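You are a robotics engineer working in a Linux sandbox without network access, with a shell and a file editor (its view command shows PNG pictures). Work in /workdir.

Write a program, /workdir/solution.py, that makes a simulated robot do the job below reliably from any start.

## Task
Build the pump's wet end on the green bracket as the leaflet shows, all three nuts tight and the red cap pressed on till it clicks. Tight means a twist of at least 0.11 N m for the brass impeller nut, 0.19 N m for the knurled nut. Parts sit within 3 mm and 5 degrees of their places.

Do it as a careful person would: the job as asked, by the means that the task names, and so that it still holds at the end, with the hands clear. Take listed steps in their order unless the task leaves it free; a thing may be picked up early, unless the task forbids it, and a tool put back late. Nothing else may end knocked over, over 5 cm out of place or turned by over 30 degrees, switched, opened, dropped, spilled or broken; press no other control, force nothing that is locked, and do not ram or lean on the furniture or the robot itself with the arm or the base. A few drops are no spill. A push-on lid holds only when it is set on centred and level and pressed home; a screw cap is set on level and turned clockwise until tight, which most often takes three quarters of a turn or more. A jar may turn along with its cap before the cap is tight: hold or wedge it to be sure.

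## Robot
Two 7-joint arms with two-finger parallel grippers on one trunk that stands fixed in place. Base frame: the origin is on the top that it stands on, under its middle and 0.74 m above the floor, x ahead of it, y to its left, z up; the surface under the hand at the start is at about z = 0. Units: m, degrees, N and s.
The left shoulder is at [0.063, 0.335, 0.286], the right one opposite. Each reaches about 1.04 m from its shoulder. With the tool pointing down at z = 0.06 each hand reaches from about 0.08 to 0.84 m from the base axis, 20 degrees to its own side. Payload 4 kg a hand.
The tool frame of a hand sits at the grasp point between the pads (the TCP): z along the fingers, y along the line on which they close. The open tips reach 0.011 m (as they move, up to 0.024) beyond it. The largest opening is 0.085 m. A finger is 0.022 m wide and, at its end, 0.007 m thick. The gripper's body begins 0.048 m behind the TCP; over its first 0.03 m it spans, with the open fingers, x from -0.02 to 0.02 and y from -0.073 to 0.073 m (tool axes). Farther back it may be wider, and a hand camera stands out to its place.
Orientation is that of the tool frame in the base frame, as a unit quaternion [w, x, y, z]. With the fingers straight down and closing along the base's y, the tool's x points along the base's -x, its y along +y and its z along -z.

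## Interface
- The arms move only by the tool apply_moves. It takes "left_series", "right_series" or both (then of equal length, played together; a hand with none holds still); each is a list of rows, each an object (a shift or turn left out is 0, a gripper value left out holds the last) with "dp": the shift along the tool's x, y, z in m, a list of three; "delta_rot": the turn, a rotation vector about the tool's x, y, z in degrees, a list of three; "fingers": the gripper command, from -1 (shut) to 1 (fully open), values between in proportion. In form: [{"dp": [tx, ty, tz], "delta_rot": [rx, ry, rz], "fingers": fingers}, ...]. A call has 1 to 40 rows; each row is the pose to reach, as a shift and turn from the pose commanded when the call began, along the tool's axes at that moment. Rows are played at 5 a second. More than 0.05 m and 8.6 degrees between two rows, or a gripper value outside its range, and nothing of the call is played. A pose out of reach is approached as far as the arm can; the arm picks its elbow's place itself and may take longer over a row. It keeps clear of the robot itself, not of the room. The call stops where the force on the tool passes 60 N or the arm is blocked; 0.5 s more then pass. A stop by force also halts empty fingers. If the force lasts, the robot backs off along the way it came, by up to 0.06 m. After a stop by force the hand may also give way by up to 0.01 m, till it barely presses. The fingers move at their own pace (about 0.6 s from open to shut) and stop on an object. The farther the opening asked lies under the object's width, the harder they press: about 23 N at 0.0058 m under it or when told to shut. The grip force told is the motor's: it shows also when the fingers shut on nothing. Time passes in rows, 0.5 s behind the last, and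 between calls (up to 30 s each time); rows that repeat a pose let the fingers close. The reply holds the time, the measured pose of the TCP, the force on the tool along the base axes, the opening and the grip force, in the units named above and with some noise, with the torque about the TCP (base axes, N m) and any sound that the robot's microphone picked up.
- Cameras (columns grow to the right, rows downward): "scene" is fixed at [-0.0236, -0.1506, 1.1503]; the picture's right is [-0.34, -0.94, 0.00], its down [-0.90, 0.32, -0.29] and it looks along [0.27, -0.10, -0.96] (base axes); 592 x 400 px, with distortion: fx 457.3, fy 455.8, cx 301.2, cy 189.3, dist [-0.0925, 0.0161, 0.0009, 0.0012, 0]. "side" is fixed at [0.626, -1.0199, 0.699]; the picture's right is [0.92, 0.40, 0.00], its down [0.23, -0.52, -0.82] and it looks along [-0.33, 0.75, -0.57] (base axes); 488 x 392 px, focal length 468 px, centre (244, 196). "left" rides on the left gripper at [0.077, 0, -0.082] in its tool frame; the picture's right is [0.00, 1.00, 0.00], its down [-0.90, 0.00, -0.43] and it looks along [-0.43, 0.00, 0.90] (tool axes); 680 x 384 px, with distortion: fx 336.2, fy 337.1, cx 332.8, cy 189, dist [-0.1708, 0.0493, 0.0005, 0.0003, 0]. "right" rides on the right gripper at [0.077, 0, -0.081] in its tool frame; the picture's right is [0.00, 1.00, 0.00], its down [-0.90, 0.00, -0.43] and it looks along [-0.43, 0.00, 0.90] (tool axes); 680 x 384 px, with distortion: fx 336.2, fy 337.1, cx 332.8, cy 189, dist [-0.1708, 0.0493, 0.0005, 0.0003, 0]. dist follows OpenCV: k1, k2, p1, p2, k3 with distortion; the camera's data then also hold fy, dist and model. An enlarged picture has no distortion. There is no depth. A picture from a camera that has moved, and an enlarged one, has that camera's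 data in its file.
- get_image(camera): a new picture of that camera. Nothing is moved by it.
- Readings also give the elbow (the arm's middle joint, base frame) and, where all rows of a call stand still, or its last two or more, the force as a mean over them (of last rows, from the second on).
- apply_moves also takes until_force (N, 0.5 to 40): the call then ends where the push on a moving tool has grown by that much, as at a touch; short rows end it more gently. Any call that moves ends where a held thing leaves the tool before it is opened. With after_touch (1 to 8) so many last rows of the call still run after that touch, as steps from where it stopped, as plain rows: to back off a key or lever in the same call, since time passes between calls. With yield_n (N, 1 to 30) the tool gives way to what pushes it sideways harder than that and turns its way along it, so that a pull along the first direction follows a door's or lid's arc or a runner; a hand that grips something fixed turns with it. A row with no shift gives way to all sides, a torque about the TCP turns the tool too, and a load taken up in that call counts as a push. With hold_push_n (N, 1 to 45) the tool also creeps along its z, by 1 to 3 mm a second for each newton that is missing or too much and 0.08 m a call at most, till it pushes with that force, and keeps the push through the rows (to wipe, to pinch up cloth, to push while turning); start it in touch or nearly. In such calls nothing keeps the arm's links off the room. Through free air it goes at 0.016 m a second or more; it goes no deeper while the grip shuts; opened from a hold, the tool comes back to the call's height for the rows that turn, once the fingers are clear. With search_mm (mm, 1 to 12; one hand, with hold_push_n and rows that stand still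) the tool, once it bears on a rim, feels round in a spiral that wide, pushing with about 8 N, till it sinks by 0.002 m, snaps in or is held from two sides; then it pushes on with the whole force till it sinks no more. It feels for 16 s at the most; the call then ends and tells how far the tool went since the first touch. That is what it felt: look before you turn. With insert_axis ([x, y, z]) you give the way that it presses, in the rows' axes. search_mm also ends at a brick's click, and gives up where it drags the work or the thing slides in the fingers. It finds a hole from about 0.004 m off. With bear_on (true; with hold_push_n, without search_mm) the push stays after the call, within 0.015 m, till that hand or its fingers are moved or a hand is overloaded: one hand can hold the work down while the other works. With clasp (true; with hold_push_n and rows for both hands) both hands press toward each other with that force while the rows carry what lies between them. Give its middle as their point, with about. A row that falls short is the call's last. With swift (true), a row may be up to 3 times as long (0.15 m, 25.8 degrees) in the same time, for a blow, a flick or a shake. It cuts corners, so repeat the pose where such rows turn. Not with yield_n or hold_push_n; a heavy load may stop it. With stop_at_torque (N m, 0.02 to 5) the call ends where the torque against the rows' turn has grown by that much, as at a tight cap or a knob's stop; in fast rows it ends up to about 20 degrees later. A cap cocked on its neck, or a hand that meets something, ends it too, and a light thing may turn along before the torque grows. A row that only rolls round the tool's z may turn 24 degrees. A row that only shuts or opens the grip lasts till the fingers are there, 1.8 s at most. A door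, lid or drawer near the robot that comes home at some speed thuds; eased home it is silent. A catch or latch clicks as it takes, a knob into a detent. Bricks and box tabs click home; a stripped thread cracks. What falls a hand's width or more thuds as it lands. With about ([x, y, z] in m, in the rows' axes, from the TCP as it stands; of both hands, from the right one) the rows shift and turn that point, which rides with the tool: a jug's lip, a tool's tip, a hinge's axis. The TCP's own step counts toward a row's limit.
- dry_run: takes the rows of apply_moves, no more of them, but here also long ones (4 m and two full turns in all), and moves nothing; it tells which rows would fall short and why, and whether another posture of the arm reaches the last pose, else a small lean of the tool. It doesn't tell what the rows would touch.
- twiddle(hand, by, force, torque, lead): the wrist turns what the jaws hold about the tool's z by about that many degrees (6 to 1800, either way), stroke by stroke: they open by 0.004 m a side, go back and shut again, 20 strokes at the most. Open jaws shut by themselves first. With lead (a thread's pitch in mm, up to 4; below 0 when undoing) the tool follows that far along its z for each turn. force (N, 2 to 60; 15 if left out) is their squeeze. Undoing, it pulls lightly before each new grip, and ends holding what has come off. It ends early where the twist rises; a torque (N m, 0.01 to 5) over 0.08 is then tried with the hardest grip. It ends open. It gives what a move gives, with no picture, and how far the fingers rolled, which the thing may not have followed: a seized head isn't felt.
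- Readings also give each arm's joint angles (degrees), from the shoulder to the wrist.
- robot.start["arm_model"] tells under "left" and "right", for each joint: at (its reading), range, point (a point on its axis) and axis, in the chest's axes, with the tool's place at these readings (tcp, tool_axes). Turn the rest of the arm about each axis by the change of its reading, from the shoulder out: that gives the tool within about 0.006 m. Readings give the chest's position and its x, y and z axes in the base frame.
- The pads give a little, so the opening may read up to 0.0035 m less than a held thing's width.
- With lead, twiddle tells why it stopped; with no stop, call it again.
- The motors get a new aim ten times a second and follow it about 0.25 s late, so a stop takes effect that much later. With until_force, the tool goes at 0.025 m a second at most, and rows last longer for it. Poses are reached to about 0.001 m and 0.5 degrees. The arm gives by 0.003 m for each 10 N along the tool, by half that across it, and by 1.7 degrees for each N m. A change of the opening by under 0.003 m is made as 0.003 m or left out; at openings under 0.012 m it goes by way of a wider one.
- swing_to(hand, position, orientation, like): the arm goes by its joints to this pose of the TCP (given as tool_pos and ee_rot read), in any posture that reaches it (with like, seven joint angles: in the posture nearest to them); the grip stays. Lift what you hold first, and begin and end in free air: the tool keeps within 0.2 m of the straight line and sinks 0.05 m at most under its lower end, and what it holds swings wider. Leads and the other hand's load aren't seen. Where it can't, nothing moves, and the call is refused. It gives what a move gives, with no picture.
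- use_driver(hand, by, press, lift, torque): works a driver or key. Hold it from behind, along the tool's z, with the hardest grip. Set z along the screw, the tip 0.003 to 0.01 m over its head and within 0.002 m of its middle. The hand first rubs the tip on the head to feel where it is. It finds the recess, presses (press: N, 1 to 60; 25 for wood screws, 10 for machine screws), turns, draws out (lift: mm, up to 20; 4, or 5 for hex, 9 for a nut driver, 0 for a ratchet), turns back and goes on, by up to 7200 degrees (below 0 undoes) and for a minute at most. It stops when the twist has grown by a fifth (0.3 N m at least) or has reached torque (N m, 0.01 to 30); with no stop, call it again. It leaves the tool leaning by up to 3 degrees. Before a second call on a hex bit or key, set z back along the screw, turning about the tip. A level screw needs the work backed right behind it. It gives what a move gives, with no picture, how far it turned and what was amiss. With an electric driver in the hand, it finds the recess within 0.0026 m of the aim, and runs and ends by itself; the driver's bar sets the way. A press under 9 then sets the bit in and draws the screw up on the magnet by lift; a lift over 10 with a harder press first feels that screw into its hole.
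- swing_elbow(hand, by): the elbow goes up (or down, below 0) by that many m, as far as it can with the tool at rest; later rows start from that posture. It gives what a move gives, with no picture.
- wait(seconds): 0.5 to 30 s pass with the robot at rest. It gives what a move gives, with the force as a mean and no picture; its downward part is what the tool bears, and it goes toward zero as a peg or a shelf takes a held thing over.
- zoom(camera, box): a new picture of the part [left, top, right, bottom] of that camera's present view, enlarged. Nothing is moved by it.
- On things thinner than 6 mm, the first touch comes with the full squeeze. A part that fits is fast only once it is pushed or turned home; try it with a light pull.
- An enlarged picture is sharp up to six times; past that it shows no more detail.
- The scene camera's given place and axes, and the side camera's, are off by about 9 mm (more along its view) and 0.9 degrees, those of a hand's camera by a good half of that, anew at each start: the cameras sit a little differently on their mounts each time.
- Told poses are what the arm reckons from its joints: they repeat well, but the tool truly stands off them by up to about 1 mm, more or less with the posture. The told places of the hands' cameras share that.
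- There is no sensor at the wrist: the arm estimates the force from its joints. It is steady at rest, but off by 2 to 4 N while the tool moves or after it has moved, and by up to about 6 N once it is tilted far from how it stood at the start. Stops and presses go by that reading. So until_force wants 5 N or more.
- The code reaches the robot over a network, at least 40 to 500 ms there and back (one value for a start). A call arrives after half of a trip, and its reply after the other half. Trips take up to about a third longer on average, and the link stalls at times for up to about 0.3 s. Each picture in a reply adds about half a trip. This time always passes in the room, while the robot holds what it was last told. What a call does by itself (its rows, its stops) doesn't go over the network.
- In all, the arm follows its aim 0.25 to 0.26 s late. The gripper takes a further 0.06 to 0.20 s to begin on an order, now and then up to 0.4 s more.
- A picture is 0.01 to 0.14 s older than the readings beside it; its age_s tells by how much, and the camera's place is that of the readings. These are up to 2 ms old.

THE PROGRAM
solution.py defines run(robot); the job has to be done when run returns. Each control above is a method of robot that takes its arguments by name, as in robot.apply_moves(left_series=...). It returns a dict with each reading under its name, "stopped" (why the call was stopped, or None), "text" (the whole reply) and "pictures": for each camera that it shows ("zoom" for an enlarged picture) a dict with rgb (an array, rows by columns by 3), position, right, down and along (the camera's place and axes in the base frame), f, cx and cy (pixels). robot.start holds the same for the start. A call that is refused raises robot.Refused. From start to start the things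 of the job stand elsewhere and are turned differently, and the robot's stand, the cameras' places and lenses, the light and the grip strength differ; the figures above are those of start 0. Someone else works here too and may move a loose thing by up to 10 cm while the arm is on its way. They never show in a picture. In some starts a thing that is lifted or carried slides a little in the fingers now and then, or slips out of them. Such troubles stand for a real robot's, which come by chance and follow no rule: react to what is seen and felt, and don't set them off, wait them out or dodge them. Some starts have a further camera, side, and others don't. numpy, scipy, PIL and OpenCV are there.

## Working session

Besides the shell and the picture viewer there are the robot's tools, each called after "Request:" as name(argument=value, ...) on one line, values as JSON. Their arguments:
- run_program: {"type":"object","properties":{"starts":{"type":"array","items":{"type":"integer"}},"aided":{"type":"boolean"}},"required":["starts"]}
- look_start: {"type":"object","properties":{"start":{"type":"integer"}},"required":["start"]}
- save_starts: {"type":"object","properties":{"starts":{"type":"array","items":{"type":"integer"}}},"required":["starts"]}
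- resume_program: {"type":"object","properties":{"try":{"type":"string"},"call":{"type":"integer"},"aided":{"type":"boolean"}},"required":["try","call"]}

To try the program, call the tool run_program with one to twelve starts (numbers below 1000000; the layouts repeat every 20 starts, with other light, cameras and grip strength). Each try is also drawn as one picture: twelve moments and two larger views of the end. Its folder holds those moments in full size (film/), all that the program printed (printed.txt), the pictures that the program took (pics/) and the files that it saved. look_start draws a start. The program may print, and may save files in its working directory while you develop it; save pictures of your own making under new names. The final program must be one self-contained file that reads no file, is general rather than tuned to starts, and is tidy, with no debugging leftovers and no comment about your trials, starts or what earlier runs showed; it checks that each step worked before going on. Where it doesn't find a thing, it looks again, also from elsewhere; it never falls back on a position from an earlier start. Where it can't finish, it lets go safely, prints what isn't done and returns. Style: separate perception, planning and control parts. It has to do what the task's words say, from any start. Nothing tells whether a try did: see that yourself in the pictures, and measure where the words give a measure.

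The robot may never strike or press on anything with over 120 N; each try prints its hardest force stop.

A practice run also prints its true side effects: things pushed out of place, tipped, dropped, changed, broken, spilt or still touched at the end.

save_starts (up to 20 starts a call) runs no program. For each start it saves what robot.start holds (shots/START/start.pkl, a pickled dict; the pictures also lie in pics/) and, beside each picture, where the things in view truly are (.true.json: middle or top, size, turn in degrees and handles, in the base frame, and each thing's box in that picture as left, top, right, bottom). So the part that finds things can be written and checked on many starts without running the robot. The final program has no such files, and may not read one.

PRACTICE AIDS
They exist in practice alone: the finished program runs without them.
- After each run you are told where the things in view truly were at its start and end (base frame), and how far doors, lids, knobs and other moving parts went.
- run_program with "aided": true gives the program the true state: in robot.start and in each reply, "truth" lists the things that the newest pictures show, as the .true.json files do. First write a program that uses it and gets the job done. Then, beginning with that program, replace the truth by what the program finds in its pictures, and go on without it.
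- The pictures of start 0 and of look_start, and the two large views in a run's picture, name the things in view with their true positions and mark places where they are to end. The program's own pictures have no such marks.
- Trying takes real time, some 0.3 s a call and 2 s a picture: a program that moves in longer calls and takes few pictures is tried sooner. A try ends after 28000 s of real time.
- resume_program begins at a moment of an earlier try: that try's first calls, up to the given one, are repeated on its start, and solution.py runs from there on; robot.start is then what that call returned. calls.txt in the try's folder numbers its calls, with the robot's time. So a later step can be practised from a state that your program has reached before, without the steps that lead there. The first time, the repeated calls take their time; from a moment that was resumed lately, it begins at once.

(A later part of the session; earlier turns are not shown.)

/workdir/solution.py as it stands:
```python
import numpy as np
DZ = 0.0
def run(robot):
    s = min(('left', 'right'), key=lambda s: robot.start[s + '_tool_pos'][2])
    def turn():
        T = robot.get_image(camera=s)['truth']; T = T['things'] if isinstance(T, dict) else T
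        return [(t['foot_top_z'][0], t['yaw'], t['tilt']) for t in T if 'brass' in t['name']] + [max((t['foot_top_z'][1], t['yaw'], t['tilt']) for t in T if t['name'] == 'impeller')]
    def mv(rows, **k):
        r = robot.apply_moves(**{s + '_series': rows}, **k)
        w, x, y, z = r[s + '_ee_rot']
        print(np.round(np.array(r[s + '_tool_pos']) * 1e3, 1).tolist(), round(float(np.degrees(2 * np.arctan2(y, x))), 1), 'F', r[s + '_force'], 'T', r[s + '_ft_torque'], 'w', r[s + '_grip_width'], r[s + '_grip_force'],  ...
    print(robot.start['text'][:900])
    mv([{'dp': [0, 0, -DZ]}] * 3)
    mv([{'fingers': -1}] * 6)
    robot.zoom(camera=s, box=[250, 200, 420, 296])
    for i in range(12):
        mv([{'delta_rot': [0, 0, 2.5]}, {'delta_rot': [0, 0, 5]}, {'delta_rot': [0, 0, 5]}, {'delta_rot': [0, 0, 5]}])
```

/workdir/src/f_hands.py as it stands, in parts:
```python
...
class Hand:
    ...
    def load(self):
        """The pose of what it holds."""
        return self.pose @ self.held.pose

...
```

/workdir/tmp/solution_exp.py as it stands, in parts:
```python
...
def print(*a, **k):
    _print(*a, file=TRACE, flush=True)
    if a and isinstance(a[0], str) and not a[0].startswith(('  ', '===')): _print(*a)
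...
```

```bash
cd /workdir && cat dev/dbg.py dev/foot.py tmp/chk.py dev/build.sh dev/ed.py; ls runs | tail -30
```

```text
# ---- dev only ----
import pickle, time, traceback
np.set_printoptions(legacy='1.25', suppress=True, precision=2, linewidth=200)
LOG = []
def overlay(view, shape, pose, im=None, col=(0, 0, 255)):
    if im is None:
        im = view.rgb[:, :, ::-1].copy()
        cs, _ = cv2.findContours(1 - view.clear, cv2.RETR_LIST, cv2.CHAIN_APPROX_SIMPLE); cv2.drawContours(im, cs, -1, (255, 128, 0), 1)
    if shape is not None:
        _, px, n = view.edges(shape, pose)
        for p in px: cv2.circle(im, (int(p[0] * 16), int(p[1] * 16)), 14, col, -1, cv2.LINE_AA, 4)
    return im
def short(h):
    r = h.link.readings; s = h.side
    return f"t={r['time']} p={h.pose.p*1e3} yaw={h.pose.yaw:.1f} F={r[s+'_force']} Tz={r[s+'_ft_torque'][2]} w={h.width} gf={r[s+'_grip_force']} q={np.round(r[s+'_joint angles']).astype(int).tolist()}"
def extra(reply):
    return {k: v for k, v in reply.items() if not k.startswith(('left_', 'right_', 'chest')) and k not in ('text', 'pictures', 'truth', 'time', 'arm_model') and v is not None}
def pack(tag, view, **more):
    l = view.lens
    LOG.append(dict(tag=tag, rgb=view.rgb, focal=l.focal, centre=l.centre, bend=l.bend, camera=(view.camera.p, view.camera.R),
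                    tool=(view.tool.p, view.tool.R) if view.tool else None, clear=np.packbits(view.clear), **more))
def save():
    pickle.dump(LOG, open('log.pkl', 'wb'))
import sys, os
VERBOSE = True
_call = Link.call
def call(self, name, **a):
    t = time.time()
    r = _call(self, name, **a); self.count = getattr(self, 'count', 0) + 1
    if r.get('truth'): globals()['TRUTH'] = r['truth']
    if name in ('zoom', 'get_image', 'wait'): return r
    if name == 'dry_run':
        if 'short' in r['text']: print(f'  #{self.count} dry', r['text'][:200])
        return r
    s = a.get('hand') or [k for k in a if k.endswith('_series')][0][:-7]
    o = {k: (round(v, 2) if isinstance(v, float) else v) for k, v in a.items() if not k.endswith('_series') and k not in ('hand', 'position', 'orientation', 'like')}
    w, x, y, z = r[s+'_ee_rot']; P = Pose(r[s+'_tool_pos'], Rotation.from_quat([x, y, z, w]).as_matrix())
    e = {k: (v[:110] if isinstance(v, str) else v) for k, v in extra(r).items()}
    e.update({k: v for k, v in r.items() if 'out of reach' in k})
    e = {k: v for k, v in e.items() if 'joints allow' not in k}
    print(f"  #{self.count} t={r['time']} {name[:5]} {s[0]} n={len(a.get(s+'_series', []))} {o or ''} p={(P.p*1e3).round(1).tolist()} yaw={wrap(P.yaw):.1f} F={r[s+'_force']} w={r[s+'_grip_width']*1e3:.1f} q={np.round(r[s+'_joint angles']).astype(int).tolist()} {e or ''}")
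    return r
Link.call = call
def show(t): return 'None' if t is None else f"{t.kind.name}{round(t.kind.attitude.tilt) or ''} {(t.pose.p*1e3).round(1).tolist()} yaw={wrap(t.pose.yaw):.1f} tilt={min(t.pose.tilt,180-t.pose.tilt):.1f} s={t.score:.2f}"
def P2(p): return (p.p, p.R)
def wrapf(name, after):
    f = globals()[name]
    def g(*a, **k):
        r = f(*a, **k); after(r, *a, **k); return r
    globals()[name] = g
def a_rec(r, view, guesses, *a, **k):
    print('  recognise', [(g.kind.name[:5], round(g.score, 2)) for g in guesses[:2]], (guesses[0].pose.p[:2]*1e3).round().tolist(), '->', show(r), true_near(r.kind, r.pose) if r else true_near(guesses[0].kind, guesses[0].pose))
    pack('rec', view, guesses=[(g.kind.name, P2(g.pose), g.score) for g in guesses], **(dict(kind=r.kind.name, lie=round(r.kind.attitude.tilt), pose=P2(r.pose), score=r.score) if r else {}))
wrapf('recognise', a_rec)
TRUTH = None
def true_near(kind, pose):
    T = TRUTH['things'] if isinstance(TRUTH, dict) else TRUTH or []
    mid = pose.out([0, 0, kind.height / 2])
    T = [t for t in T if {'seal chamber': 'chamber', 'inlet cover': 'cover'}.get(kind.name, kind.name.split()[0]) in t['name']]
    if not T: return ''
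    t = min(T, key=lambda t: length(np.array(t['centre']) - mid))
    return f" | true-est {((np.array(t['centre']) - mid)*1e3).round(1).tolist()} tilt {t.get('tilt')}"
def a_held(r, view, thing):
    print('  held', show(r), 'was', (thing.pose.p*1e3).round(1).tolist(), round(wrap(thing.pose.yaw), 1), true_near(r.kind, view.tool @ r.pose)); pack('held', view, kind=r.kind.name, pose=P2(view.tool @ r.pose), score=r.score, before=P2(thing.pose))
wrapf('fit_held', a_held)
def a_seat(r, view, kind, seat, others):
    print('  seated', show(r), 'off', ((r.pose.p-seat.p)*1e3).round(1).tolist(), true_near(kind, r.pose)); pack('seated', view, kind=r.kind.name, pose=P2(r.pose), score=r.score, seat=P2(seat), others=[(o.kind.name, P2(o.pose)) for o in others])
wrapf('fit_seated', a_seat)
def a_cal(r, view, shape, near, span):
    print('  cal', show(r)); pack('cal', view, kind='bracket', pose=P2(r.pose), score=r.score, near=P2(near))
wrapf('fit_bracket_closely', a_cal)
def a_refit(r, view, shape, known):
    print('  refit', ((r.p-known.p)*1e3).round(2).tolist(), round(wrap(r.yaw-known.yaw), 2), round(match_score([view], shape, r), 2)); pack('refit', view, kind='bracket', pose=P2(r), known=P2(known))
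wrapf('refit_bracket', a_refit)
wrapf('solve_mount', lambda r, *a: print('  mount', r[0].p*1e3, rotvec_of(r[0].R), 'bracket', r[1].p*1e3, round(wrap(r[1].yaw), 2), 'miss', round(r[2]*1e3, 2)))
def a_fb(r, views):
    print('  find_bracket', None if r is None else (r.p*1e3, round(wrap(r.yaw), 1)))
    for v in views: pack('fb', v)
wrapf('find_bracket', a_fb)
def a_leaf(r, views, near, span, turns):
    print('  leaflet', r[0].p*1e3, round(wrap(r[0].yaw), 1), round(r[1], 2))
    if span > .1:
        for v in views: pack('leaf', v, near=P2(near))
wrapf('fit_leaflet', a_leaf)
_scan = Scout.scan
def scan(self, hand, views):
    for v in views: pack('scan', v, leaflet=P2(self.room.leaflet), bracket=P2(self.room.bracket))
    t = time.time(); _scan(self, hand, views)
    print('  scan', len(views), round(time.time()-t, 1), 's; missing', {k.name: self.missing(k) for k in PARTS if self.missing(k)})
Scout.scan = scan
_sc = Picker.spot_closely
def spot_closely(self, hand, grasp):
    g = _sc(self, hand, grasp); print('  close', show(g.thing), true_near(g.thing.kind, g.thing.pose)); return g
Picker.spot_closely = spot_closely
_take = Picker.take
def take(self, hand, grasp):
    print(f'  take {grasp.side} lean={grasp.lean} yaw={wrap(grasp.yaw):.0f} cost={grasp.cost:.0f} suits={grasp.suits}'); return _take(self, hand, grasp)
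Picker.take = take
_do = Job.do
def do(self, step):
    print(f'=== step {STEPS.index(step)} {step.kind.name} call {self.crew.link.count} real {time.time()-T0:.0f}')
    snapshot(self, STEPS.index(step))
    _do(self, step)
Job.do = do
def snapshot(job, i):
    r = job.room; th = lambda L: [(t.kind.name, P2(t.pose), t.score) for t in L]
    pickle.dump(dict(i=i, count=job.crew.link.count, bracket=P2(r.bracket), leaflet=P2(r.leaflet), cartons=dict(r.cartons), loose=th(r.loose), built=th(r.built), active=job.crew.active and job.crew.active.side,
        hands={s: dict(lens=h.lens.__dict__, told_mount=P2(h.told_mount), mount_error=P2(h.mount_error), bracket=h.bracket and P2(h.bracket), aim=P2(h.aim), opening=h.opening, parking=P2(h.arm.parking)) for s, h in job.crew.hands.items()}), open(f'state{i}.pkl', 'wb'))
_run = run
T0 = time.time()
RESUME = globals().get('RESUME')
_print = print
TRACE = open('trace.txt', 'w')
def print(*a, **k):
    _print(*a, file=TRACE, flush=True)
    if a and isinstance(a[0], str) and not a[0].startswith(('  ', '===')): _print(*a)
def resumed(robot):
    S = pickle.load(open(RESUME, 'rb')); K = {k.name: k for k in PARTS}
    pics = {c: robot.get_image(camera=c)['pictures'][c] for c in ('left', 'right', 'scene')}
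    robot.start = {**robot.start, **robot.wait(seconds=0.5), 'pictures': pics}
    def prepare(job):
        r = job.room; r.bracket, r.leaflet = Pose(*S['bracket']), Pose(*S['leaflet']); job.crew.link.count = S['count'] + 4; r.cartons.update(S.get('cartons', {}))
        r.loose[:] = [Thing(K[n], Pose(*p), *s) for n, p, *s in S['loose']]; r.built[:] = [Thing(K[n], Pose(*p)) for n, p, *s in S['built']]
        for s, h in job.crew.hands.items():
            d = S['hands'][s]; h.told_mount, h.mount_error, h.aim, h.opening = Pose(*d['told_mount']), Pose(*d['mount_error']), Pose(*d['aim']), d['opening']
            h.bracket = d['bracket'] and Pose(*d['bracket'])
        for s, h in job.crew.hands.items():
            o = job.crew.other(h); h.arm.parking = Pose(*S['hands'][s]['parking']) if 'parking' in S['hands'][s] else plan_parking(h.arm, r, o.arm)
        for s, h in job.crew.hands.items():
            o = job.crew.other(h).arm; h.arm.neighbour = o.skeleton(o.elbow(o.posture(o.parking)), o.parking)
        job.crew.active = S['active'] and job.crew.hands[S['active']]
    Job.prepare = prepare
    do1 = Job.do
    Job.do = lambda self, step: do1(self, step) if STEPS.index(step) >= S['i'] else None
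def run(robot):
    global T0; T0 = time.time()
    try:
        if RESUME: resumed(robot)
        _run(robot)
    except Exception: _print(traceback.format_exc()[-900:]); print('  ' + traceback.format_exc())
    print('real', round(time.time()-T0), 'cpu', round(time.process_time())); save()
# dev only: before the cap goes on, see whether the cover's nuts are still tight
_do2 = Job.do
def do2(self, step):
    if step.kind is CAP:
        hand, out = self.crew.active, []
        for nut in COVER_NUTS[::-1]:
            try:
                self.fitter.go_over(hand, nut); self.fitter.reach_for_nut(hand, nut)
                rolled = []
                c = Link.call
                def spy(s, name, **a):
                    r = c(s, name, **a)
                    if name == 'twiddle': rolled.append(r.get('fingers rolled'))
                    return r
                Link.call = spy
                try: ok = hand.twiddle(60, 1.0, 0.2)
                finally: Link.call = c
                out.append((ok, rolled)); self.fitter.rise(hand)
            except Trouble as t: out.append(str(t)); self.get_clear()
        _print('recheck', out)
    _do2(self, step)
Job.do = do2
#!/bin/bash
# usage: build.sh [dev footer files...]
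cd /workdir
python - "$@" <<'P'
import glob,sys
parts=[open(f).read().strip('\n') for f in sorted(glob.glob('src/[a-z]_*.py'))+sys.argv[1:]]
open('solution.py','w').write('\n\n\n'.join(parts)+'\n')
P
python -m py_compile solution.py && wc -l solution.py
import glob
def _path(k): return k if '/' in k else glob.glob(f'/workdir/src/{k}_*.py')[0]
def sub(path, old, new, count=1):
    path=_path(path); s=open(path).read()
    assert old in s, (path, old[:70])
    open(path,'w').write(s.replace(old,new,count))
def cut(path, start, end, new):
    path=_path(path); s=open(path).read(); i=s.index(start); j=s.index(end,i) if end else len(s)
    open(path,'w').write(s[:i]+new+s[j:])
038_start85
038_start86
039_start90
039_start99
040_start90
040_start99
041_start81
041_start84
041_start87
041_start88
042_start101
042_start105
042_start108
042_start110
042_start113
042_start119
043_start122
043_start124
043_start126
043_start127
043_start130
043_start131
043_start135
043_start137
044_start126
045_start126
046_start126
047_start86
048_start83
049_start83
```

```bash
cd /workdir && for r in 037_start83 037_start86; do echo == $r; awk '/=== step 7/,/=== step 9/' runs/$r/trace.txt | grep -a -E "===|seated|twidd|held|Trouble|hold_push|until" | cut -c1-260; done
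```

```text
== 037_start83
=== step 7 impeller call 271 real 275
  #278 t=399.6 apply l n=3 {'until_force': 8} p=[453.8, 204.1, 34.5] yaw=90.6 F=[-0.5, 1.2, 1.1] w=30.4 q=[-2, 42, -28, 112, 33, 34, 42] 
  held impeller [1.7, 0.4, 34.0] yaw=60.2 tilt=2.2 s=0.64 was [-0.1, 0.0, 34.8] 60.3  | true-est [-1.5, -0.3, -0.3] tilt 0
  #287 t=411.7 apply l n=5 {'until_force': 10} p=[321.0, 100.7, 158.3] yaw=120.0 F=[-0.9, 1.9, 1.3] w=17.5 q=[19, 21, -29, 115, 14, 49, 5] {'stopped': 'stopped in row 3 (left hand): the force on the tool changed by as much as was asked; the commanded pose now 
  #290 t=414.9 apply l n=4 {'until_force': 10} p=[321.1, 100.5, 158.0] yaw=120.0 F=[-0.8, 1.8, 0.5] w=17.5 q=[19, 21, -29, 115, 14, 49, 4] {'stopped': 'stopped in row 2 (left hand): the force on the tool changed by as much as was asked; the commanded pose now 
  #292 t=420.3 apply l n=3 {'hold_push_n': 9, 'search_mm': 2, 'insert_axis': [0.038803383276924, -0.00492687280998573, 0.9992347188576758]} p=[320.3, 99.7, 139.3] yaw=120.3 F=[0.3, 1.5, 2.2] w=17.5 q=[21, 23, -28, 116, 15, 46, 2] {'stopped': 'stopped in row 3 
  #293 t=421.4 apply l n=2 {'until_force': 10} p=[320.3, 99.7, 139.2] yaw=120.3 F=[-0.8, 2.9, 8.7] w=17.5 q=[21, 23, -28, 116, 15, 46, 2] 
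  seated impeller [320.7, 100.6, 104.6] yaw=-60.0 tilt=2.0 s=0.69 off [-0.0, -0.2, 1.2]  | true-est [-1.0, -0.4, -0.6] tilt 2
=== step 8 brass nut call 296 real 301
  #303 t=433.2 apply l n=4 {'until_force': 8} p=[247.9, -75.7, 25.1] yaw=92.3 F=[0.9, 0.2, 1.6] w=27.0 q=[48, 45, -26, 105, 30, 37, -4] 
  held brass nut [-0.2, 0.5, 25.6] yaw=59.8 tilt=0.4 s=0.57 was [-0.1, 0.0, 25.5] 60.1  | true-est [0.2, -0.5, 0.4] tilt 0
  #314 t=449.8 apply l n=5 {'until_force': 7} p=[320.1, 99.9, 157.8] yaw=-139.9 F=[-1.3, -1.4, 0.5] w=16.0 q=[38, 17, -4, 117, 2, 45, -83] {'stopped': 'stopped in row 4 (left hand): the force on the tool changed by as much as was asked; the commanded pose now 
  #316 t=455.5 apply l n=20 {'hold_push_n': 5} p=[320.1, 99.8, 157.2] yaw=60.1 F=[-2.4, -1.1, 4.9] w=16.0 q=[9, 23, -42, 116, 20, 48, 57] 
  seated brass nut [320.8, 100.7, 131.6] yaw=-59.1 tilt=0.3 s=0.60 off [0.1, -0.1, 6.7]  | true-est [-0.9, -0.7, 0.1] tilt 0
  #324 t=529.6 twidd l n=0 {'by': 900.0, 'force': 15, 'torque': 0.13, 'lead': 1.25} p=[320.1, 100.5, 156.2] yaw=60.5 F=[-2.0, 0.5, 0.4] w=25.1 q=[11, 22, -39, 117, 19, 47, 58] {'fingers rolled': 900.0, 'strokes': 6}
  seated brass nut [320.8, 100.7, 128.2] yaw=-58.9 tilt=0.3 s=0.57 off [0.1, -0.1, 3.3]  | true-est [-0.8, -0.7, 0.5] tilt 0
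  #331 t=599.1 twidd l n=0 {'by': 900.0, 'force': 15, 'torque': 0.13, 'lead': 1.25} p=[319.9, 99.7, 151.3] yaw=-1.7 F=[-1.4, 0.7, 0.8] w=25.1 q=[1, 28, -55, 117, 31, 50, 107] {'stopped': 'the twist at the wrist rose to the torque asked for', 'fingers rolled': 
  #334 t=618.5 twidd l n=0 {'by': 60.0, 'force': 15, 'torque': 0.19, 'lead': 1.25} p=[320.0, 99.7, 151.4] yaw=153.5 F=[1.9, 0.3, 1.1] w=25.1 q=[30, 18, -15, 118, 7, 44, -23] {'stopped': 'the twist at the wrist rose to the torque asked for', 'fingers rolled': 1
  seated brass nut [320.7, 100.8, 125.4] yaw=-85.6 tilt=0.2 s=0.57 off [-0.0, 0.1, 0.5]  | true-est [-0.7, -0.9, 0.4] tilt 0
=== step 9 inlet cover call 336 real 446
== 037_start86
=== step 7 impeller call 222 real 245
  #229 t=348.8 apply l n=3 {'until_force': 8} p=[52.1, -90.4, 35.2] yaw=90.3 F=[-0.3, 1.1, -1.0] w=30.0 q=[82, 40, -14, 111, 17, 32, -17] 
  held impeller [0.3, -0.5, 34.6] yaw=59.9 tilt=1.8 s=0.64 was [-0.4, 0.0, 35.8] 60.0  | true-est [-0.5, 1.4, -0.9] tilt 0
  #239 t=366.7 apply l n=5 {'until_force': 10} p=[368.1, -128.4, 139.7] yaw=105.0 F=[-0.6, 3.2, 5.3] w=17.5 q=[56, 42, -1, 75, 1, 64, 18] 
  seated impeller [367.8, -127.9, 104.7] yaw=-15.5 tilt=2.0 s=0.68 off [-0.2, 0.1, 1.3]  | true-est [0.1, 1.2, -0.7] tilt 2
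=== step 8 brass nut call 242 real 269
Trouble with the brass nut: it is no longer as it was.
  #270 t=405.2 apply r n=4 {'until_force': 8} p=[513.9, -374.9, 25.5] yaw=114.3 F=[-0.7, 0.1, 0.7] w=27.7 q=[7, 43, 19, 105, -22, 36, -40] 
  held brass nut [0.0, 0.3, 26.1] yaw=60.0 tilt=0.2 s=0.54 was [0.1, 0.0, 26.0] 60.0  | true-est [-0.4, -1.3, 0.7] tilt 0
  #284 t=426.2 apply r n=5 {'until_force': 7} p=[368.0, -126.5, 158.6] yaw=-64.7 F=[0.6, 0.9, 1.3] w=16.0 q=[19, 21, -19, 113, 9, 48, 73] {'stopped': 'stopped in row 4 (right hand): the force on the tool changed by as much as was asked; the commanded pose now 
  #286 t=432.1 apply r n=20 {'hold_push_n': 5} p=[367.6, -125.9, 157.8] yaw=135.3 F=[-1.4, 0.3, 3.9] w=16.0 q=[47, 20, 18, 114, -8, 47, -70] 
  seated brass nut [368.1, -126.1, 131.8] yaw=-44.9 tilt=0.4 s=0.60 off [-0.0, 0.0, 7.1]  | true-est [-0.0, -0.9, -0.0] tilt 0
  #294 t=506.8 twidd r n=0 {'by': 900.0, 'force': 15, 'torque': 0.13, 'lead': 1.25} p=[367.6, -126.1, 153.9] yaw=135.2 F=[0.2, 0.4, -0.8] w=24.7 q=[47, 20, 18, 115, -9, 47, -68] {'fingers rolled': 900.0, 'strokes': 6}
  seated brass nut [367.9, -126.1, 128.8] yaw=-43.6 tilt=0.3 s=0.56 off [-0.2, -0.0, 4.2]  | true-est [0.1, -1.0, -0.1] tilt 0
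  #300 t=574.8 twidd r n=0 {'by': 900.0, 'force': 15, 'torque': 0.13, 'lead': 1.25} p=[367.8, -126.2, 151.1] yaw=99.1 F=[-0.2, 0.2, -0.2] w=24.7 q=[53, 21, 26, 115, -13, 46, -100] {'stopped': 'the twist at the wrist rose to the torque asked for', 'fingers roll
  #302 t=593.8 twidd r n=0 {'by': 60.0, 'force': 15, 'torque': 0.19, 'lead': 1.25} p=[368.1, -126.3, 151.3] yaw=-146.2 F=[0.3, 0.6, 0.5] w=25.1 q=[30, 20, -3, 114, 1, 45, 0] {'stopped': 'the twist at the wrist rose to the torque asked for', 'fingers rolled': 3
  seated brass nut [368.1, -126.3, 125.7] yaw=-2.5 tilt=0.5 s=0.59 off [-0.0, -0.2, 1.0]  | true-est [-0.0, -0.7, 0.1] tilt 0
=== step 9 inlet cover call 304 real 441
```

```bash
cd /workdir && for r in runs/04[23]_*; do echo -n "$r "; grep -a "seated impeller" $r/trace.txt | sed -E 's/.*tilt=([0-9.]+) s=([0-9.]+) off \[[^,]*,[^,]*, ([^]]*)\].*true-est \[[^,]*,[^,]*, ([^]]*)\] tilt (.*)/(est \1 s \2 dz \3 err \4 true \5)/' | tr '\n' ' '; echo; done; for r in runs/037_*; do echo -n "$r "; grep -a "seated impeller" $r/trace.txt | sed -E 's/.*tilt=([0-9.]+) s=([0-9.]+) off \[[^,]*,[^,]*, ([^]]*)\].*true-est \[[^,]*,[^,]*, ([^]]*)\] tilt (.*)/(est \1 s \2 dz \3 err \4 true \5)/' | tr '\n' ' '; echo; done
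```

```text
runs/042_start101 (est 0.2 s 0.53 dz -0.5 err 1.2 true 0) (est 0.1 s 0.52 dz 0.7 err -0.0 true 0) (est 0.1 s 0.68 dz 0.4 err 0.3 true 0) 
runs/042_start105 (est 1.1 s 0.56 dz 2.4 err -1.6 true 0) (est 0.1 s 0.53 dz 0.2 err 0.5 true 0) (est 0.1 s 0.66 dz 0.2 err 0.5 true 0) 
runs/042_start108 (est 1.4 s 0.55 dz 0.5 err 0.2 true 2) (est 0.3 s 0.53 dz 0.1 err 0.8 true 0) (est 0.4 s 0.66 dz 0.0 err 0.7 true 0) 
runs/042_start110 (est 0.5 s 0.49 dz -0.5 err 1.2 true 0) (est 0.1 s 0.52 dz 0.6 err 0.2 true 0) (est 0.3 s 0.62 dz 0.2 err 0.6 true 0) 
runs/042_start113 (est 0.3 s 0.52 dz 0.9 err -0.5 true 0) (est 0.1 s 0.51 dz 0.6 err -0.1 true 0) (est 0.0 s 0.66 dz 0.5 err 0.5 true 0) 
runs/042_start119 (est 0.1 s 0.53 dz 0.1 err 0.6 true 0) (est 0.1 s 0.53 dz 0.3 err 0.4 true 0) (est 1.7 s 0.76 dz 1.5 err -0.8 true 2) 
runs/043_start122 (est 0.4 s 0.48 dz -0.6 err 1.0 true 0) (est 0.3 s 0.54 dz 0.6 err -0.1 true 0) (est 1.9 s 0.65 dz 1.3 err -0.6 true 2) 
runs/043_start124 (est 0.7 s 0.56 dz 1.4 err -0.8 true 0) (est 0.1 s 0.58 dz -0.2 err 0.9 true 0) (est 0.1 s 0.73 dz -0.1 err 0.8 true 0) 
runs/043_start126 (est 0.3 s 0.55 dz 0.6 err 0.4 true 0) (est 0.1 s 0.57 dz 0.3 err 0.7 true 0) (est 0.1 s 0.62 dz 0.3 err 0.5 true 0) 
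runs/043_start127 (est 0.2 s 0.54 dz 0.3 err 0.3 true 0) (est 0.1 s 0.53 dz 0.4 err 0.2 true 0) (est 0.2 s 0.66 dz 0.9 err -0.1 true 0) 
runs/043_start130 (est 0.2 s 0.56 dz -0.5 err 0.9 true 0) (est 0.2 s 0.54 dz 0.1 err 0.3 true 0) (est 0.1 s 0.69 dz 0.2 err 0.3 true 0) 
runs/043_start131 (est 0.1 s 0.51 dz 0.3 err 0.6 true 0) (est 0.2 s 0.53 dz 0.3 err 0.4 true 0) (est 0.4 s 0.62 dz 0.5 err 0.4 true 0) 
runs/043_start135 (est 0.3 s 0.54 dz 0.1 err 0.4 true 0) (est 0.1 s 0.56 dz 0.6 err 0.4 true 0) (est 0.3 s 0.68 dz 0.3 err 0.7 true 0) 
runs/043_start137 (est 0.7 s 0.55 dz 1.9 err -0.9 true 0) (est 0.2 s 0.55 dz 0.3 err 0.7 true 0) (est 1.8 s 0.72 dz 1.1 err -0.0 true 2) 
runs/037_start82 (est 0.4 s 0.54 dz 1.2 err -0.6 true 0) (est 0.3 s 0.53 dz 0.1 err 0.5 true 0) (est 1.3 s 0.74 dz 1.6 err -0.9 true 2) 
runs/037_start83 (est 0.2 s 0.51 dz 0.3 err 0.3 true 0) (est 0.1 s 0.53 dz 0.2 err 0.4 true 0) (est 2.0 s 0.69 dz 1.2 err -0.6 true 2) 
runs/037_start85 (est 0.5 s 0.57 dz 1.0 err -0.2 true 0) (est 0.1 s 0.56 dz 0.2 err 0.6 true 0) (est 0.2 s 0.68 dz 0.4 err 0.4 true 0) 
runs/037_start86 (est 0.2 s 0.59 dz 0.8 err -0.0 true 0) (est 0.2 s 0.59 dz 0.7 err 0.2 true 0) (est 2.0 s 0.68 dz 1.3 err -0.7 true 2) 
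```

```bash
cd /workdir && for r in runs/04[23]_* runs/037_*; do echo -n "$r "; grep -a -E "(held|seated) impeller" $r/trace.txt | sed -E 's/.*held impeller \[([^,]*),.*tilt=([0-9.]+) s=([0-9.]+).* tilt (.*)/H(x\1 \2 t\4)/; s/.*tilt=([0-9.]+) s=([0-9.]+) off.* tilt (.*)/S(\1 t\3)/' | tr '\n' ' '; echo; done; grep -n "def tool_over" -A14 src/e_planning.py; grep -n "^def refine" -A40 src/c_vision.py
```

```text
runs/042_start101 H(x1.3 1.2 t1) S(0.2 t0) H(x3.1 1.9 t1) S(0.1 t0) H(x1.8 1.7 t0) S(0.1 t0) 
runs/042_start105 H(x0.0 0.7 t0) S(1.1 t0) H(x-0.4 0.7 t0) S(0.1 t0) H(x0.1 1.2 t1) S(0.1 t0) 
runs/042_start108 H(x0.1 1.9 t1) S(1.4 t2) H(x-0.4 1.5 t0) S(0.3 t0) H(x-0.6 2.2 t0) S(0.4 t0) 
runs/042_start110 H(x0.1 0.8 t0) S(0.5 t0) H(x2.2 2.1 t0) S(0.1 t0) H(x1.5 1.8 t0) S(0.3 t0) 
runs/042_start113 H(x1.8 2.9 t1) S(0.3 t0) H(x1.9 2.7 t0) S(0.1 t0) H(x2.1 3.2 t1) S(0.0 t0) 
runs/042_start119 H(x-0.7 1.0 t0) S(0.1 t0) H(x-0.1 2.0 t0) S(0.1 t0) H(x0.0 1.5 t0) S(1.7 t2) 
runs/043_start122 H(x-0.3 1.1 t1) S(0.4 t0) H(x1.6 2.4 t1) S(0.3 t0) H(x0.2 2.4 t0) S(1.9 t2) 
runs/043_start124 H(x0.5 0.7 t0) S(0.7 t0) H(x-0.4 0.5 t0) S(0.1 t0) H(x2.0 0.9 t1) S(0.1 t0) 
runs/043_start126 H(x1.4 1.6 t1) S(0.3 t0) H(x1.2 1.5 t0) S(0.1 t0) H(x2.6 2.1 t0) S(0.1 t0) 
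runs/043_start127 H(x1.2 2.0 t1) S(0.2 t0) H(x1.6 2.1 t1) S(0.1 t0) H(x2.7 3.0 t0) S(0.2 t0) 
runs/043_start130 H(x-0.5 0.7 t1) S(0.2 t0) H(x1.1 2.2 t0) S(0.2 t0) H(x1.2 1.4 t0) S(0.1 t0) 
runs/043_start131 H(x-0.2 1.2 t0) S(0.1 t0) H(x-0.2 0.7 t0) S(0.2 t0) H(x0.2 1.1 t0) S(0.4 t0) 
runs/043_start135 H(x-0.1 1.3 t1) S(0.3 t0) H(x1.5 2.2 t1) S(0.1 t0) H(x0.2 1.5 t1) S(0.3 t0) 
runs/043_start137 H(x-1.2 0.8 t0) S(0.7 t0) H(x-0.2 3.3 t0) S(0.2 t0) H(x-1.5 1.0 t1) S(1.8 t2) 
runs/037_start82 H(x-0.5 1.0 t0) S(0.4 t0) H(x-1.1 1.5 t1) S(0.3 t0) H(x1.0 2.5 t0) S(1.3 t2) 
runs/037_start83 H(x-1.8 1.1 t0) S(0.2 t0) H(x1.6 2.9 t0) S(0.1 t0) H(x1.7 2.2 t0) S(2.0 t2) 
runs/037_start85 H(x0.5 1.4 t1) S(0.5 t0) H(x0.0 0.9 t0) S(0.1 t0) H(x0.5 2.0 t0) S(0.2 t0) 
runs/037_start86 H(x0.5 1.4 t1) S(0.2 t0) H(x1.5 2.2 t0) S(0.2 t0) H(x0.3 1.8 t0) S(2.0 t2) 
456:def tool_over(held, seat, yaw):
457-    """The tool's pose, at about that yaw, that holds a part upright on a seat and turned to fit it."""
458-    tool = Pose.tool([0, 0, 0], yaw)
459-    part = tool @ held.pose
460-    if part.tilt > 1.5 and held.kind not in NUTS:
461-        hinge = np.cross(part.R[:, 2], UP)
462-        tool = Pose(R=turn(hinge / length(hinge) * part.tilt)) @ tool
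463-    if held.kind in (IMPELLER, COVER):
464-        tool = Pose(R=turn(UP * wrap(seat.yaw - (tool @ held.pose).yaw, held.kind.period))) @ tool
465-    return tool.shifted(seat.p - (tool @ held.pose).p)
466-
467-
468-def plan_fitting_yaw(arm, held, seat, bracket):
469-    """The tool's yaw for fitting a part, clear of the studs and with the wrist near its middle.
470-
156:def refine(views, shape, pose, slack, reaches=(1.2, 0.6, 0.4)):
157-    """Draws the shape onto the nearest edges, looking as far as each reach (mm) in turn.
158-
159-    slack says how far each of the pose's three shifts (mm) and turns (degrees) may be off; 0 holds one fixed.
160-    """
161-    slack = np.array(slack, float)
162-    free, step = np.flatnonzero(slack), np.zeros(6)
163-    for reach in reaches:
164-        pairs = []
165-        for view in views:
166-            points, pixels, normals = view.edges(shape, pose.nudged(step))
167-            if len(points):
168-                scale = view.scale(pose.p) * MM
169-                offset, weight = view.nearest_edges(pixels, normals, max(1.5, reach * scale))
170-                spread = max(0.5, scale * max(0.12, reach / 4))
171-                pairs.append((view, points, pixels + normals * offset[:, None], normals / spread, weight))
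172-        if not pairs:
173-            break
174-
175-        def misses(step):
176-            moved = pose.nudged(step)
177-            return np.concatenate([((v.pixels(moved.out(p)) - goal) * n).sum(1) for v, p, goal, n, _ in pairs])
178-
179-        weights, miss = np.concatenate([pair[-1] for pair in pairs]), misses(step)
180-        slopes = np.stack([(misses(step + 0.01 * np.eye(6)[i]) - miss) / 0.01 for i in free], 1)
181-        change = np.zeros(len(free))
182-        for _ in range(8):
183-            trust = 0.25 * weights / (1 + (miss + slopes @ change) ** 2)
184-            normal = slopes.T @ (slopes * trust[:, None]) + np.diag(slack[free] ** -2)
185-            change = -np.linalg.solve(normal, slopes.T @ (trust * miss) + step[free] / slack[free] ** 2)
186-        step[free] += change
187-    return pose.nudged(step)
188-
189-
190-def zoom_box(pixels, size, most=6.0):
191-    """The part of a picture, shaped like the whole, that holds these pixels and is enlarged so many times at most."""
192-    low, high = pixels.min(0), pixels.max(0)
193-    half = size / 2 * np.clip(((high - low) / size).max(), 1 / most, 1)
194-    middle = np.clip((low + high) / 2, half, size - half)
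195-    return [int(round(value)) for value in (*(middle - half), *(middle + half))]
196-
```

```bash
cd /workdir && for r in runs/04[23]_* runs/037_*; do echo -n "$r "; grep -a -E "seated (impeller|diffuser|seal ch)" $r/trace.txt | sed -E 's/.*seated (.).*tilt=([0-9.]+) s=([0-9.]+) off \[([^,]*), ([^,]*),.* tilt (.*)/\1(\4,\5 t\6)/' | tr '\n' ' '; echo; done; ls dev tmp | head -120
```

```text
runs/042_start101 s(0.1,0.2 t0) i(-0.3,0.4 t0) d(-0.8,-0.0 t0) i(-0.2,0.3 t0) d(-1.1,-0.4 t0) i(-0.4,0.1 t0) 
runs/042_start105 s(-0.2,-0.0 t0) i(0.1,0.2 t0) d(0.2,0.8 t0) i(-0.0,0.1 t0) d(0.2,-0.1 t0) i(-0.1,-0.0 t0) 
runs/042_start108 s(0.8,0.2 t0) i(-0.0,0.1 t2) d(0.9,-0.5 t0) i(-0.0,0.2 t0) d(-0.1,0.6 t0) i(0.2,-0.2 t0) 
runs/042_start110 s(0.0,-0.6 t0) i(0.2,0.1 t0) d(0.5,-0.4 t0) i(-0.3,-0.1 t0) d(0.4,-0.4 t0) i(-0.4,-0.3 t0) 
runs/042_start113 s(-0.5,0.9 t0) i(0.3,-0.2 t0) d(0.5,0.4 t0) i(0.2,-0.0 t0) d(-0.5,0.1 t0) i(-0.7,-0.0 t0) 
runs/042_start119 s(0.4,-0.6 t0) i(0.1,-0.1 t0) d(0.8,-0.3 t0) i(0.1,-0.1 t0) d(0.8,-0.7 t0) i(-0.2,0.3 t2) 
runs/043_start122 s(0.3,0.6 t0) i(0.0,0.3 t0) d(0.8,0.2 t0) i(0.1,0.1 t0) d(1.1,-0.8 t0) i(0.1,0.2 t2) 
runs/043_start124 s(-0.5,0.1 t0) i(-0.2,-0.6 t0) d(-0.6,0.4 t0) i(-0.3,0.1 t0) d(-1.1,-0.3 t0) i(-0.4,0.2 t0) 
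runs/043_start126 s(0.6,-0.5 t0) i(0.1,-0.0 t0) d(0.1,-0.3 t0) i(-0.2,-0.4 t0) d(0.0,-0.3 t0) i(-0.2,0.3 t0) 
runs/043_start127 s(0.6,0.1 t0) i(-0.2,0.3 t0) d(-0.0,0.5 t0) i(0.2,-0.1 t0) d(-0.0,0.6 t0) i(-0.1,0.8 t0) 
runs/043_start130 s(0.0,0.2 t0) i(-0.3,-0.1 t0) d(0.8,0.6 t0) i(-0.1,-0.1 t0) d(0.7,0.2 t0) i(-0.1,-0.5 t0) 
runs/043_start131 s(0.8,-0.3 t0) i(0.1,0.3 t0) d(-0.0,0.2 t0) i(0.1,0.2 t0) d(-0.4,0.3 t0) i(0.2,0.2 t0) 
runs/043_start135 s(0.6,-0.2 t0) i(0.0,-0.3 t0) d(0.8,0.4 t0) i(-0.4,0.4 t0) d(1.0,0.2 t0) i(0.2,0.2 t0) 
runs/043_start137 s(0.2,0.2 t0) i(-0.1,0.1 t0) d(0.2,0.8 t0) i(-0.0,-0.3 t0) d(0.5,0.9 t0) i(-0.3,-0.3 t2) 
runs/037_start82 s(0.3,0.4 t0) i(0.1,0.4 t0) d(1.0,-0.1 t0) i(0.2,0.3 t0) d(0.9,-0.5 t0) i(-0.2,-0.0 t2) 
runs/037_start83 s(0.4,0.6 t0) i(0.1,-0.4 t0) d(1.2,0.0 t0) i(0.3,-0.0 t0) d(0.7,0.3 t0) i(-0.0,-0.2 t2) 
runs/037_start85 s(-0.5,0.1 t0) i(0.0,0.1 t0) d(-0.3,0.4 t0) i(-0.2,0.0 t0) d(0.4,0.5 t0) i(0.1,0.1 t0) 
runs/037_start86 s(0.4,0.4 t0) i(0.1,0.1 t0) d(-0.1,-0.2 t0) i(-0.3,-0.0 t0) d(0.2,-1.4 t0) i(-0.2,0.1 t2) 
dev:
base.py
build.sh
cal1.py
cal2.py
cal2b.py
cal3.py
cal4.py
cal5.py
cal6.py
cam.py
dbg.py
e1.py
ed.py
edge.py
foot.py
gather.py
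off.py
ov.py
p1.py
p2.py
p3.py
p4.py
p5.py
p5run.py
probe.py
r1.py
r2.py
r3.py
r4.py
s1.py
t1.py
t2.py
t3.py
t4.py
tr.sh
truth.py
v1.py
w1.py
w2.py
w3.py

tmp:
a.png
b.png
c.png
c1.py
c14.npy
c14b.npy
c14c.npy
c2.py
c3.py
c4.py
c5.py
chk.py
d.py
drop.py
drop2.py
e.py
e1.py
e2.py
e3.py
e4.py
e5.py
e6.py
e7.py
e8.py
e9.py
exp.py
exp2.py
exp3.py
k1.py
k2.py
k3.py
k4.py
k5.py
knurl.pkl
m0.png
m12.png
m18.png
m6.png
n1.py
n2.py
o.txt
o1.py
o2.py
o3.py
o4.py
o5.py
o6.py
oa.txt
ob.txt
old.txt
p1.py
p2.py
p3.py
p4.py
p5.py
p5_new.txt
p5_old.txt
p6.py
p7.py
p8.py
p9.py
probe.py
prop.pkl
res.py
s1.py
s2.py
s3.py
s4.py
s5.py
s6.py
solution_exp.py
src_v1
src_v2
src_v3
src_v4
src_v5
src_v6
```

```bash
cd /workdir && cat > tmp/v1.py <<'E'
import pickle, cv2, numpy as np
ims=[]
for r in ('037_start83','037_start86','043_start137','043_start135'):
    L=pickle.load(open(f'runs/{r}/log.pkl','rb'))
    e=[x for x in L if x['tag']=='seated' and x['kind']=='impeller'][-1]
    ims.append(e['rgb'][:,:,::-1])
    print(r, e['pose'][1][:,2].round(3), e['rgb'].shape)
cv2.imwrite('tmp/v1.png', np.vstack([np.hstack(ims[:2]), np.hstack(ims[2:])]))
E
python tmp/v1.py
```

```text
037_start83 [ 0.03  -0.018  0.999] (385, 680, 3)
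037_start86 [ 0.009 -0.034  0.999] (385, 680, 3)
043_start137 [0.014 0.028 1.   ] (385, 680, 3)
043_start135 [ 0.006 -0.001  1.   ] (385, 680, 3)
```

View /workdir/tmp/v1.png

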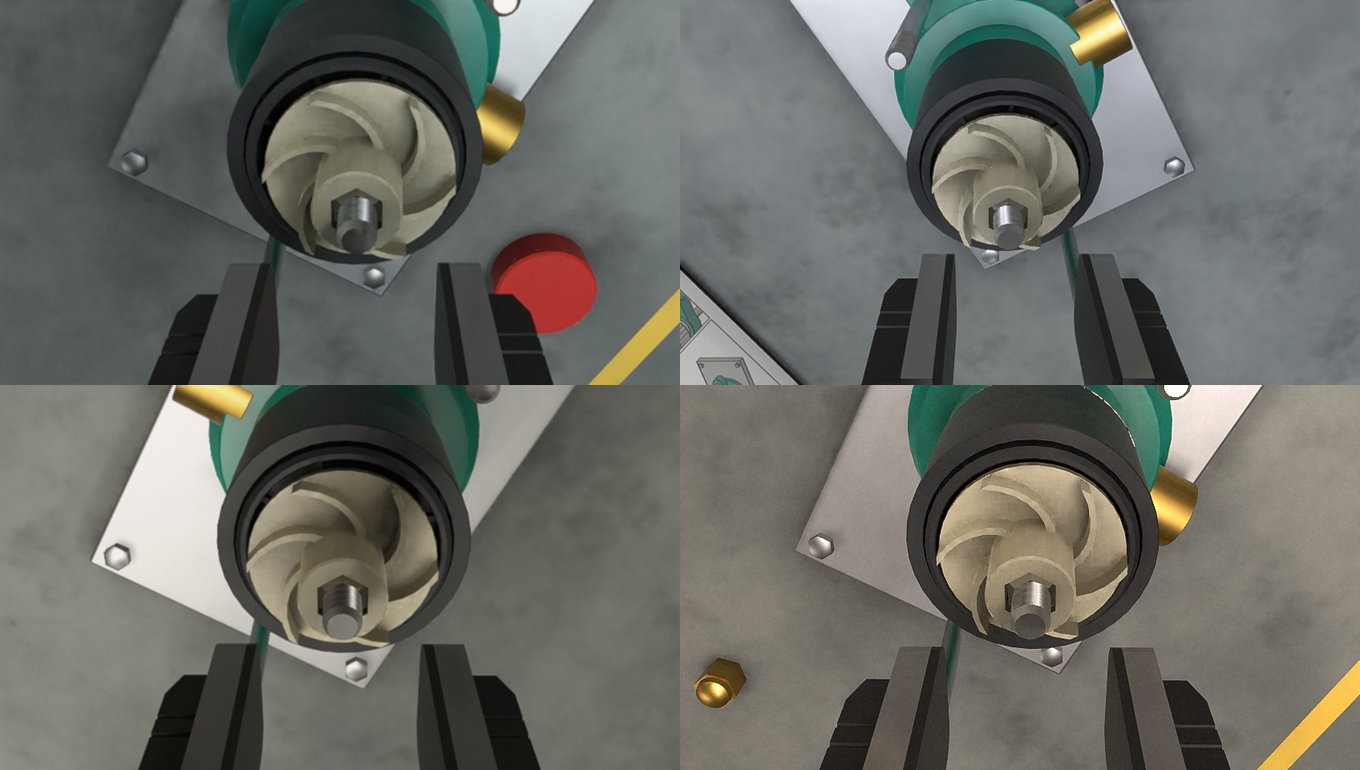

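```bash
cd /workdir && cat > tmp/v2.py <<'E'
import pickle, glob, numpy as np
np.set_printoptions(precision=1, suppress=True)
for r in sorted(glob.glob('runs/04[23]_*')+glob.glob('runs/037_*')):
    L=pickle.load(open(f'{r}/log.pkl','rb')); out=[]
    for e in L:
        if e['tag']=='seated' and e['kind'] in ('impeller','diffuser ring','seal chamber'):
            R=e['tool'][1]; d=(e['pose'][0]-e['seat'][0])*1e3@R
            if e['kind']=='impeller':
                t=np.degrees(e['pose'][1][:,2]@R)[:2]
                if np.hypot(*t)>1: out.append(f"TILT{t}")
            else: out.append(f"{e['kind'][0]}{d[:2]}")
    print(r[5:], *out)
E
python tmp/v2.py; grep -n "class Grasp" -A62 src/e_planning.py; sed -n 466,480p src/e_planning.py
```

```text
037_start82 s[ 0.4 -0.4] d[ 0.3 -1. ] TILT[ 1.3 -1. ] d[ 0.6 -0.8] TILT[-1.  1.]
037_start83 s[ 0.6 -0.6] d[ 0.2 -1.2] TILT[-3.  -0.2] d[-0.2 -0.8] TILT[-0.7 -0.9]
037_start85 s[-0.4 -0.1] d[ 0.3 -0.4] d[0.6 0.3] TILT[-1.8 -0.1]
037_start86 s[0.6 0. ] d[0.  0.2] TILT[-2.   1.5] d[1.3 0.6]
042_start101 s[0.3 0.2] d[-0.1  0.8] TILT[-1.5  0.6] d[0.2 1.2] TILT[-1.6  0.4]
042_start105 s[0.2 0. ] TILT[1.3 0. ] d[0.8 0. ] d[-0.1  0.2]
042_start108 s[ 0.8 -0.2] d[ 0.7 -0.8] TILT[-1.4 -0.3] d[ 0.6 -0.2] TILT[-1.7 -0.3]
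042_start110 s[-0.4  0. ] d[0.5 0.5] TILT[-1.9 -0.3] d[0.3 0.4] TILT[-1.3 -0.1]
042_start113 s[-0.4 -0.9] TILT[-2.7  1.3] d[-0.3 -0.6] TILT[-2.5  0.3] d[ 0.1 -0.5] TILT[-2.8  1.6]
042_start119 s[ 0.6 -0.4] d[0.9 0.1] TILT[-1.9 -0.6] d[0.9 0.5] TILT[1.  0.8]
043_start122 s[ 0.4 -0.6] d[-0.  -0.8] TILT[-1.9  0.7] d[ 0.9 -1. ]
043_start124 s[-0.7 -0.1] d[-0.5  0.5] d[0.1 1.2]
043_start126 s[0.1 0.8] TILT[-1.6 -0.4] d[0.3 0.2] d[0.3 0.2] TILT[-2.  0.]
043_start127 s[ 0.7 -0.1] TILT[-1.6  1.2] d[ 0.5 -0.1] TILT[-2.1  0.5] d[ 0.6 -0.1] TILT[-3.1  0.5]
043_start130 s[0.4 0. ] d[ 0.8 -0.6] TILT[-1.6 -1.1] d[ 0.6 -0.2]
043_start131 s[-0.5 -0.8] d[0.2 0.1] d[ 0.5 -0.1]
043_start135 s[-0.4 -0.6] d[ 0.5 -0.8] TILT[-2.3  0.6] d[ 0.7 -0.8] TILT[-0.5 -1.2]
043_start137 s[0.2 0.3] TILT[1.4 0.2] d[ 0.8 -0.3] TILT[-1.   0.2] d[ 1.  -0.1] TILT[1.8 0.1]
326:class Grasp:
327-    thing: Thing
328-    side: str
329-    yaw: float
330-    lean: float
331-    cost: float = 0.0
332-    suits: bool = True  # whether the part can be fitted as it is held
333-    skew: float = 0.0   # how far the fingers are turned from its flats, or from its axis if it is propped
334-
335-    @property
336-    def opening(self):
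337-        return self.thing.kind.grip_width + 12 * MM
338-
339-    @property
340-    def pose(self):
341-        """The pads' lowest corner ends at the part's grip level, and the part's middle lies between them."""
342-        kind, tool = self.thing.kind, Pose.tool([0, 0, 0], self.yaw, self.lean)
343-        if self.thing.is_propped:
344-            tips = self.thing.pose.out(UP * max(kind.grip_level, 4 * MM))
345-            return tool.shifted(tips - tool.out(UP * tip_reach(kind.grip_width)))
346-        low_side = -1 if self.lean > 0 else 1
347-        if not self.lean:
348-            inward = FINGER_WIDTH / 2
349-        else:
350-            inward = 20 * MM if abs(self.lean) == kind.lean else 9 * MM * np.tan(np.radians(45 - abs(self.lean)))
351-        corner = self.thing.pose.p - direction(self.yaw) * low_side * inward + UP * kind.grip_level
352-        return tool.shifted(corner - tool.out([low_side * FINGER_WIDTH / 2, 0, tip_reach(kind.grip_width)]))
353-
354-    @property
355-    def hover(self):
356-        return self.pose.shifted(UP * HOVER)
357-
358-    @property
359-    def part_in_hand(self):
360-        """The pose of the part in the tool frame."""
361-        return self.pose.inverse() @ self.thing.pose @ self.thing.kind.attitude
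362-
363-    def likeness(self, other):
364-        """What it adds to this grasp's cost that the other one has failed."""
365-        if other.side != self.side or length(other.thing.pose.p - self.thing.pose.p) > 0.015:
366-            return 0
367-        return 3 + 7 * (other.lean == self.lean) + 15 * (abs(wrap(other.yaw - self.yaw)) < 40)
368-
369-    def adjusted(self, thing):
370-        """The same grasp on the part as it has now been seen."""
371-        squared = (thing.kind.flats or thing.kind.lies) and not thing.is_propped
372-        return replace(self, thing=thing, yaw=self.yaw + squared * wrap(thing.pose.yaw + self.skew - self.yaw, 60))
373-
374-
375-def suits_fitting(arm, room, kind, lean):
376-    """Whether an arm can fit a part that it holds with this lean."""
377-    if kind is not kind.part or abs(lean) != kind.lean:
378-        return False
379-    if not lean:
380-        return True
381-    seated = Thing(kind, room.bracket @ next(step.seat for step in STEPS if step.kind is kind))
382-    poses = [Grasp(seated, "", room.bracket.yaw + yaw, lean).pose for yaw in (90, 270)]
383-    return any(min(arm.slack(pose), arm.slack(pose.shifted(UP * 0.12))) > 6 for pose in poses)
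384-
385-
386-def plan_righting(part):
387-    """For a part with this pose in the tool frame: the leans at which to set it down, best first, each with a price.
388-


def plan_fitting_yaw(arm, held, seat, bracket):
    """The tool's yaw for fitting a part, clear of the studs and with the wrist near its middle.

    An upright hand closes across the line of the studs; one that leans has to lean square to that line.
    """
    middle = 260 if held.kind in NUTS else 180

    def cost(yaw):
        pose = tool_over(held, seat.at_height(0.15), yaw)
        across = 0 if held.kind in (COVER, CAP, *NUTS) else abs(wrap(pose.yaw - bracket.yaw, 180))
        slack = min(arm.slack(pose), arm.slack(tool_over(held, seat, yaw)))
        return max(across, 10) + 0.25 * abs(arm.polar(pose)[3] - middle) + 20 * max(0, 8 - slack)
    return min(bracket.yaw + (np.array([90, 270]) if held.kind.lean else np.arange(0, 360, 10)), key=cost)
```

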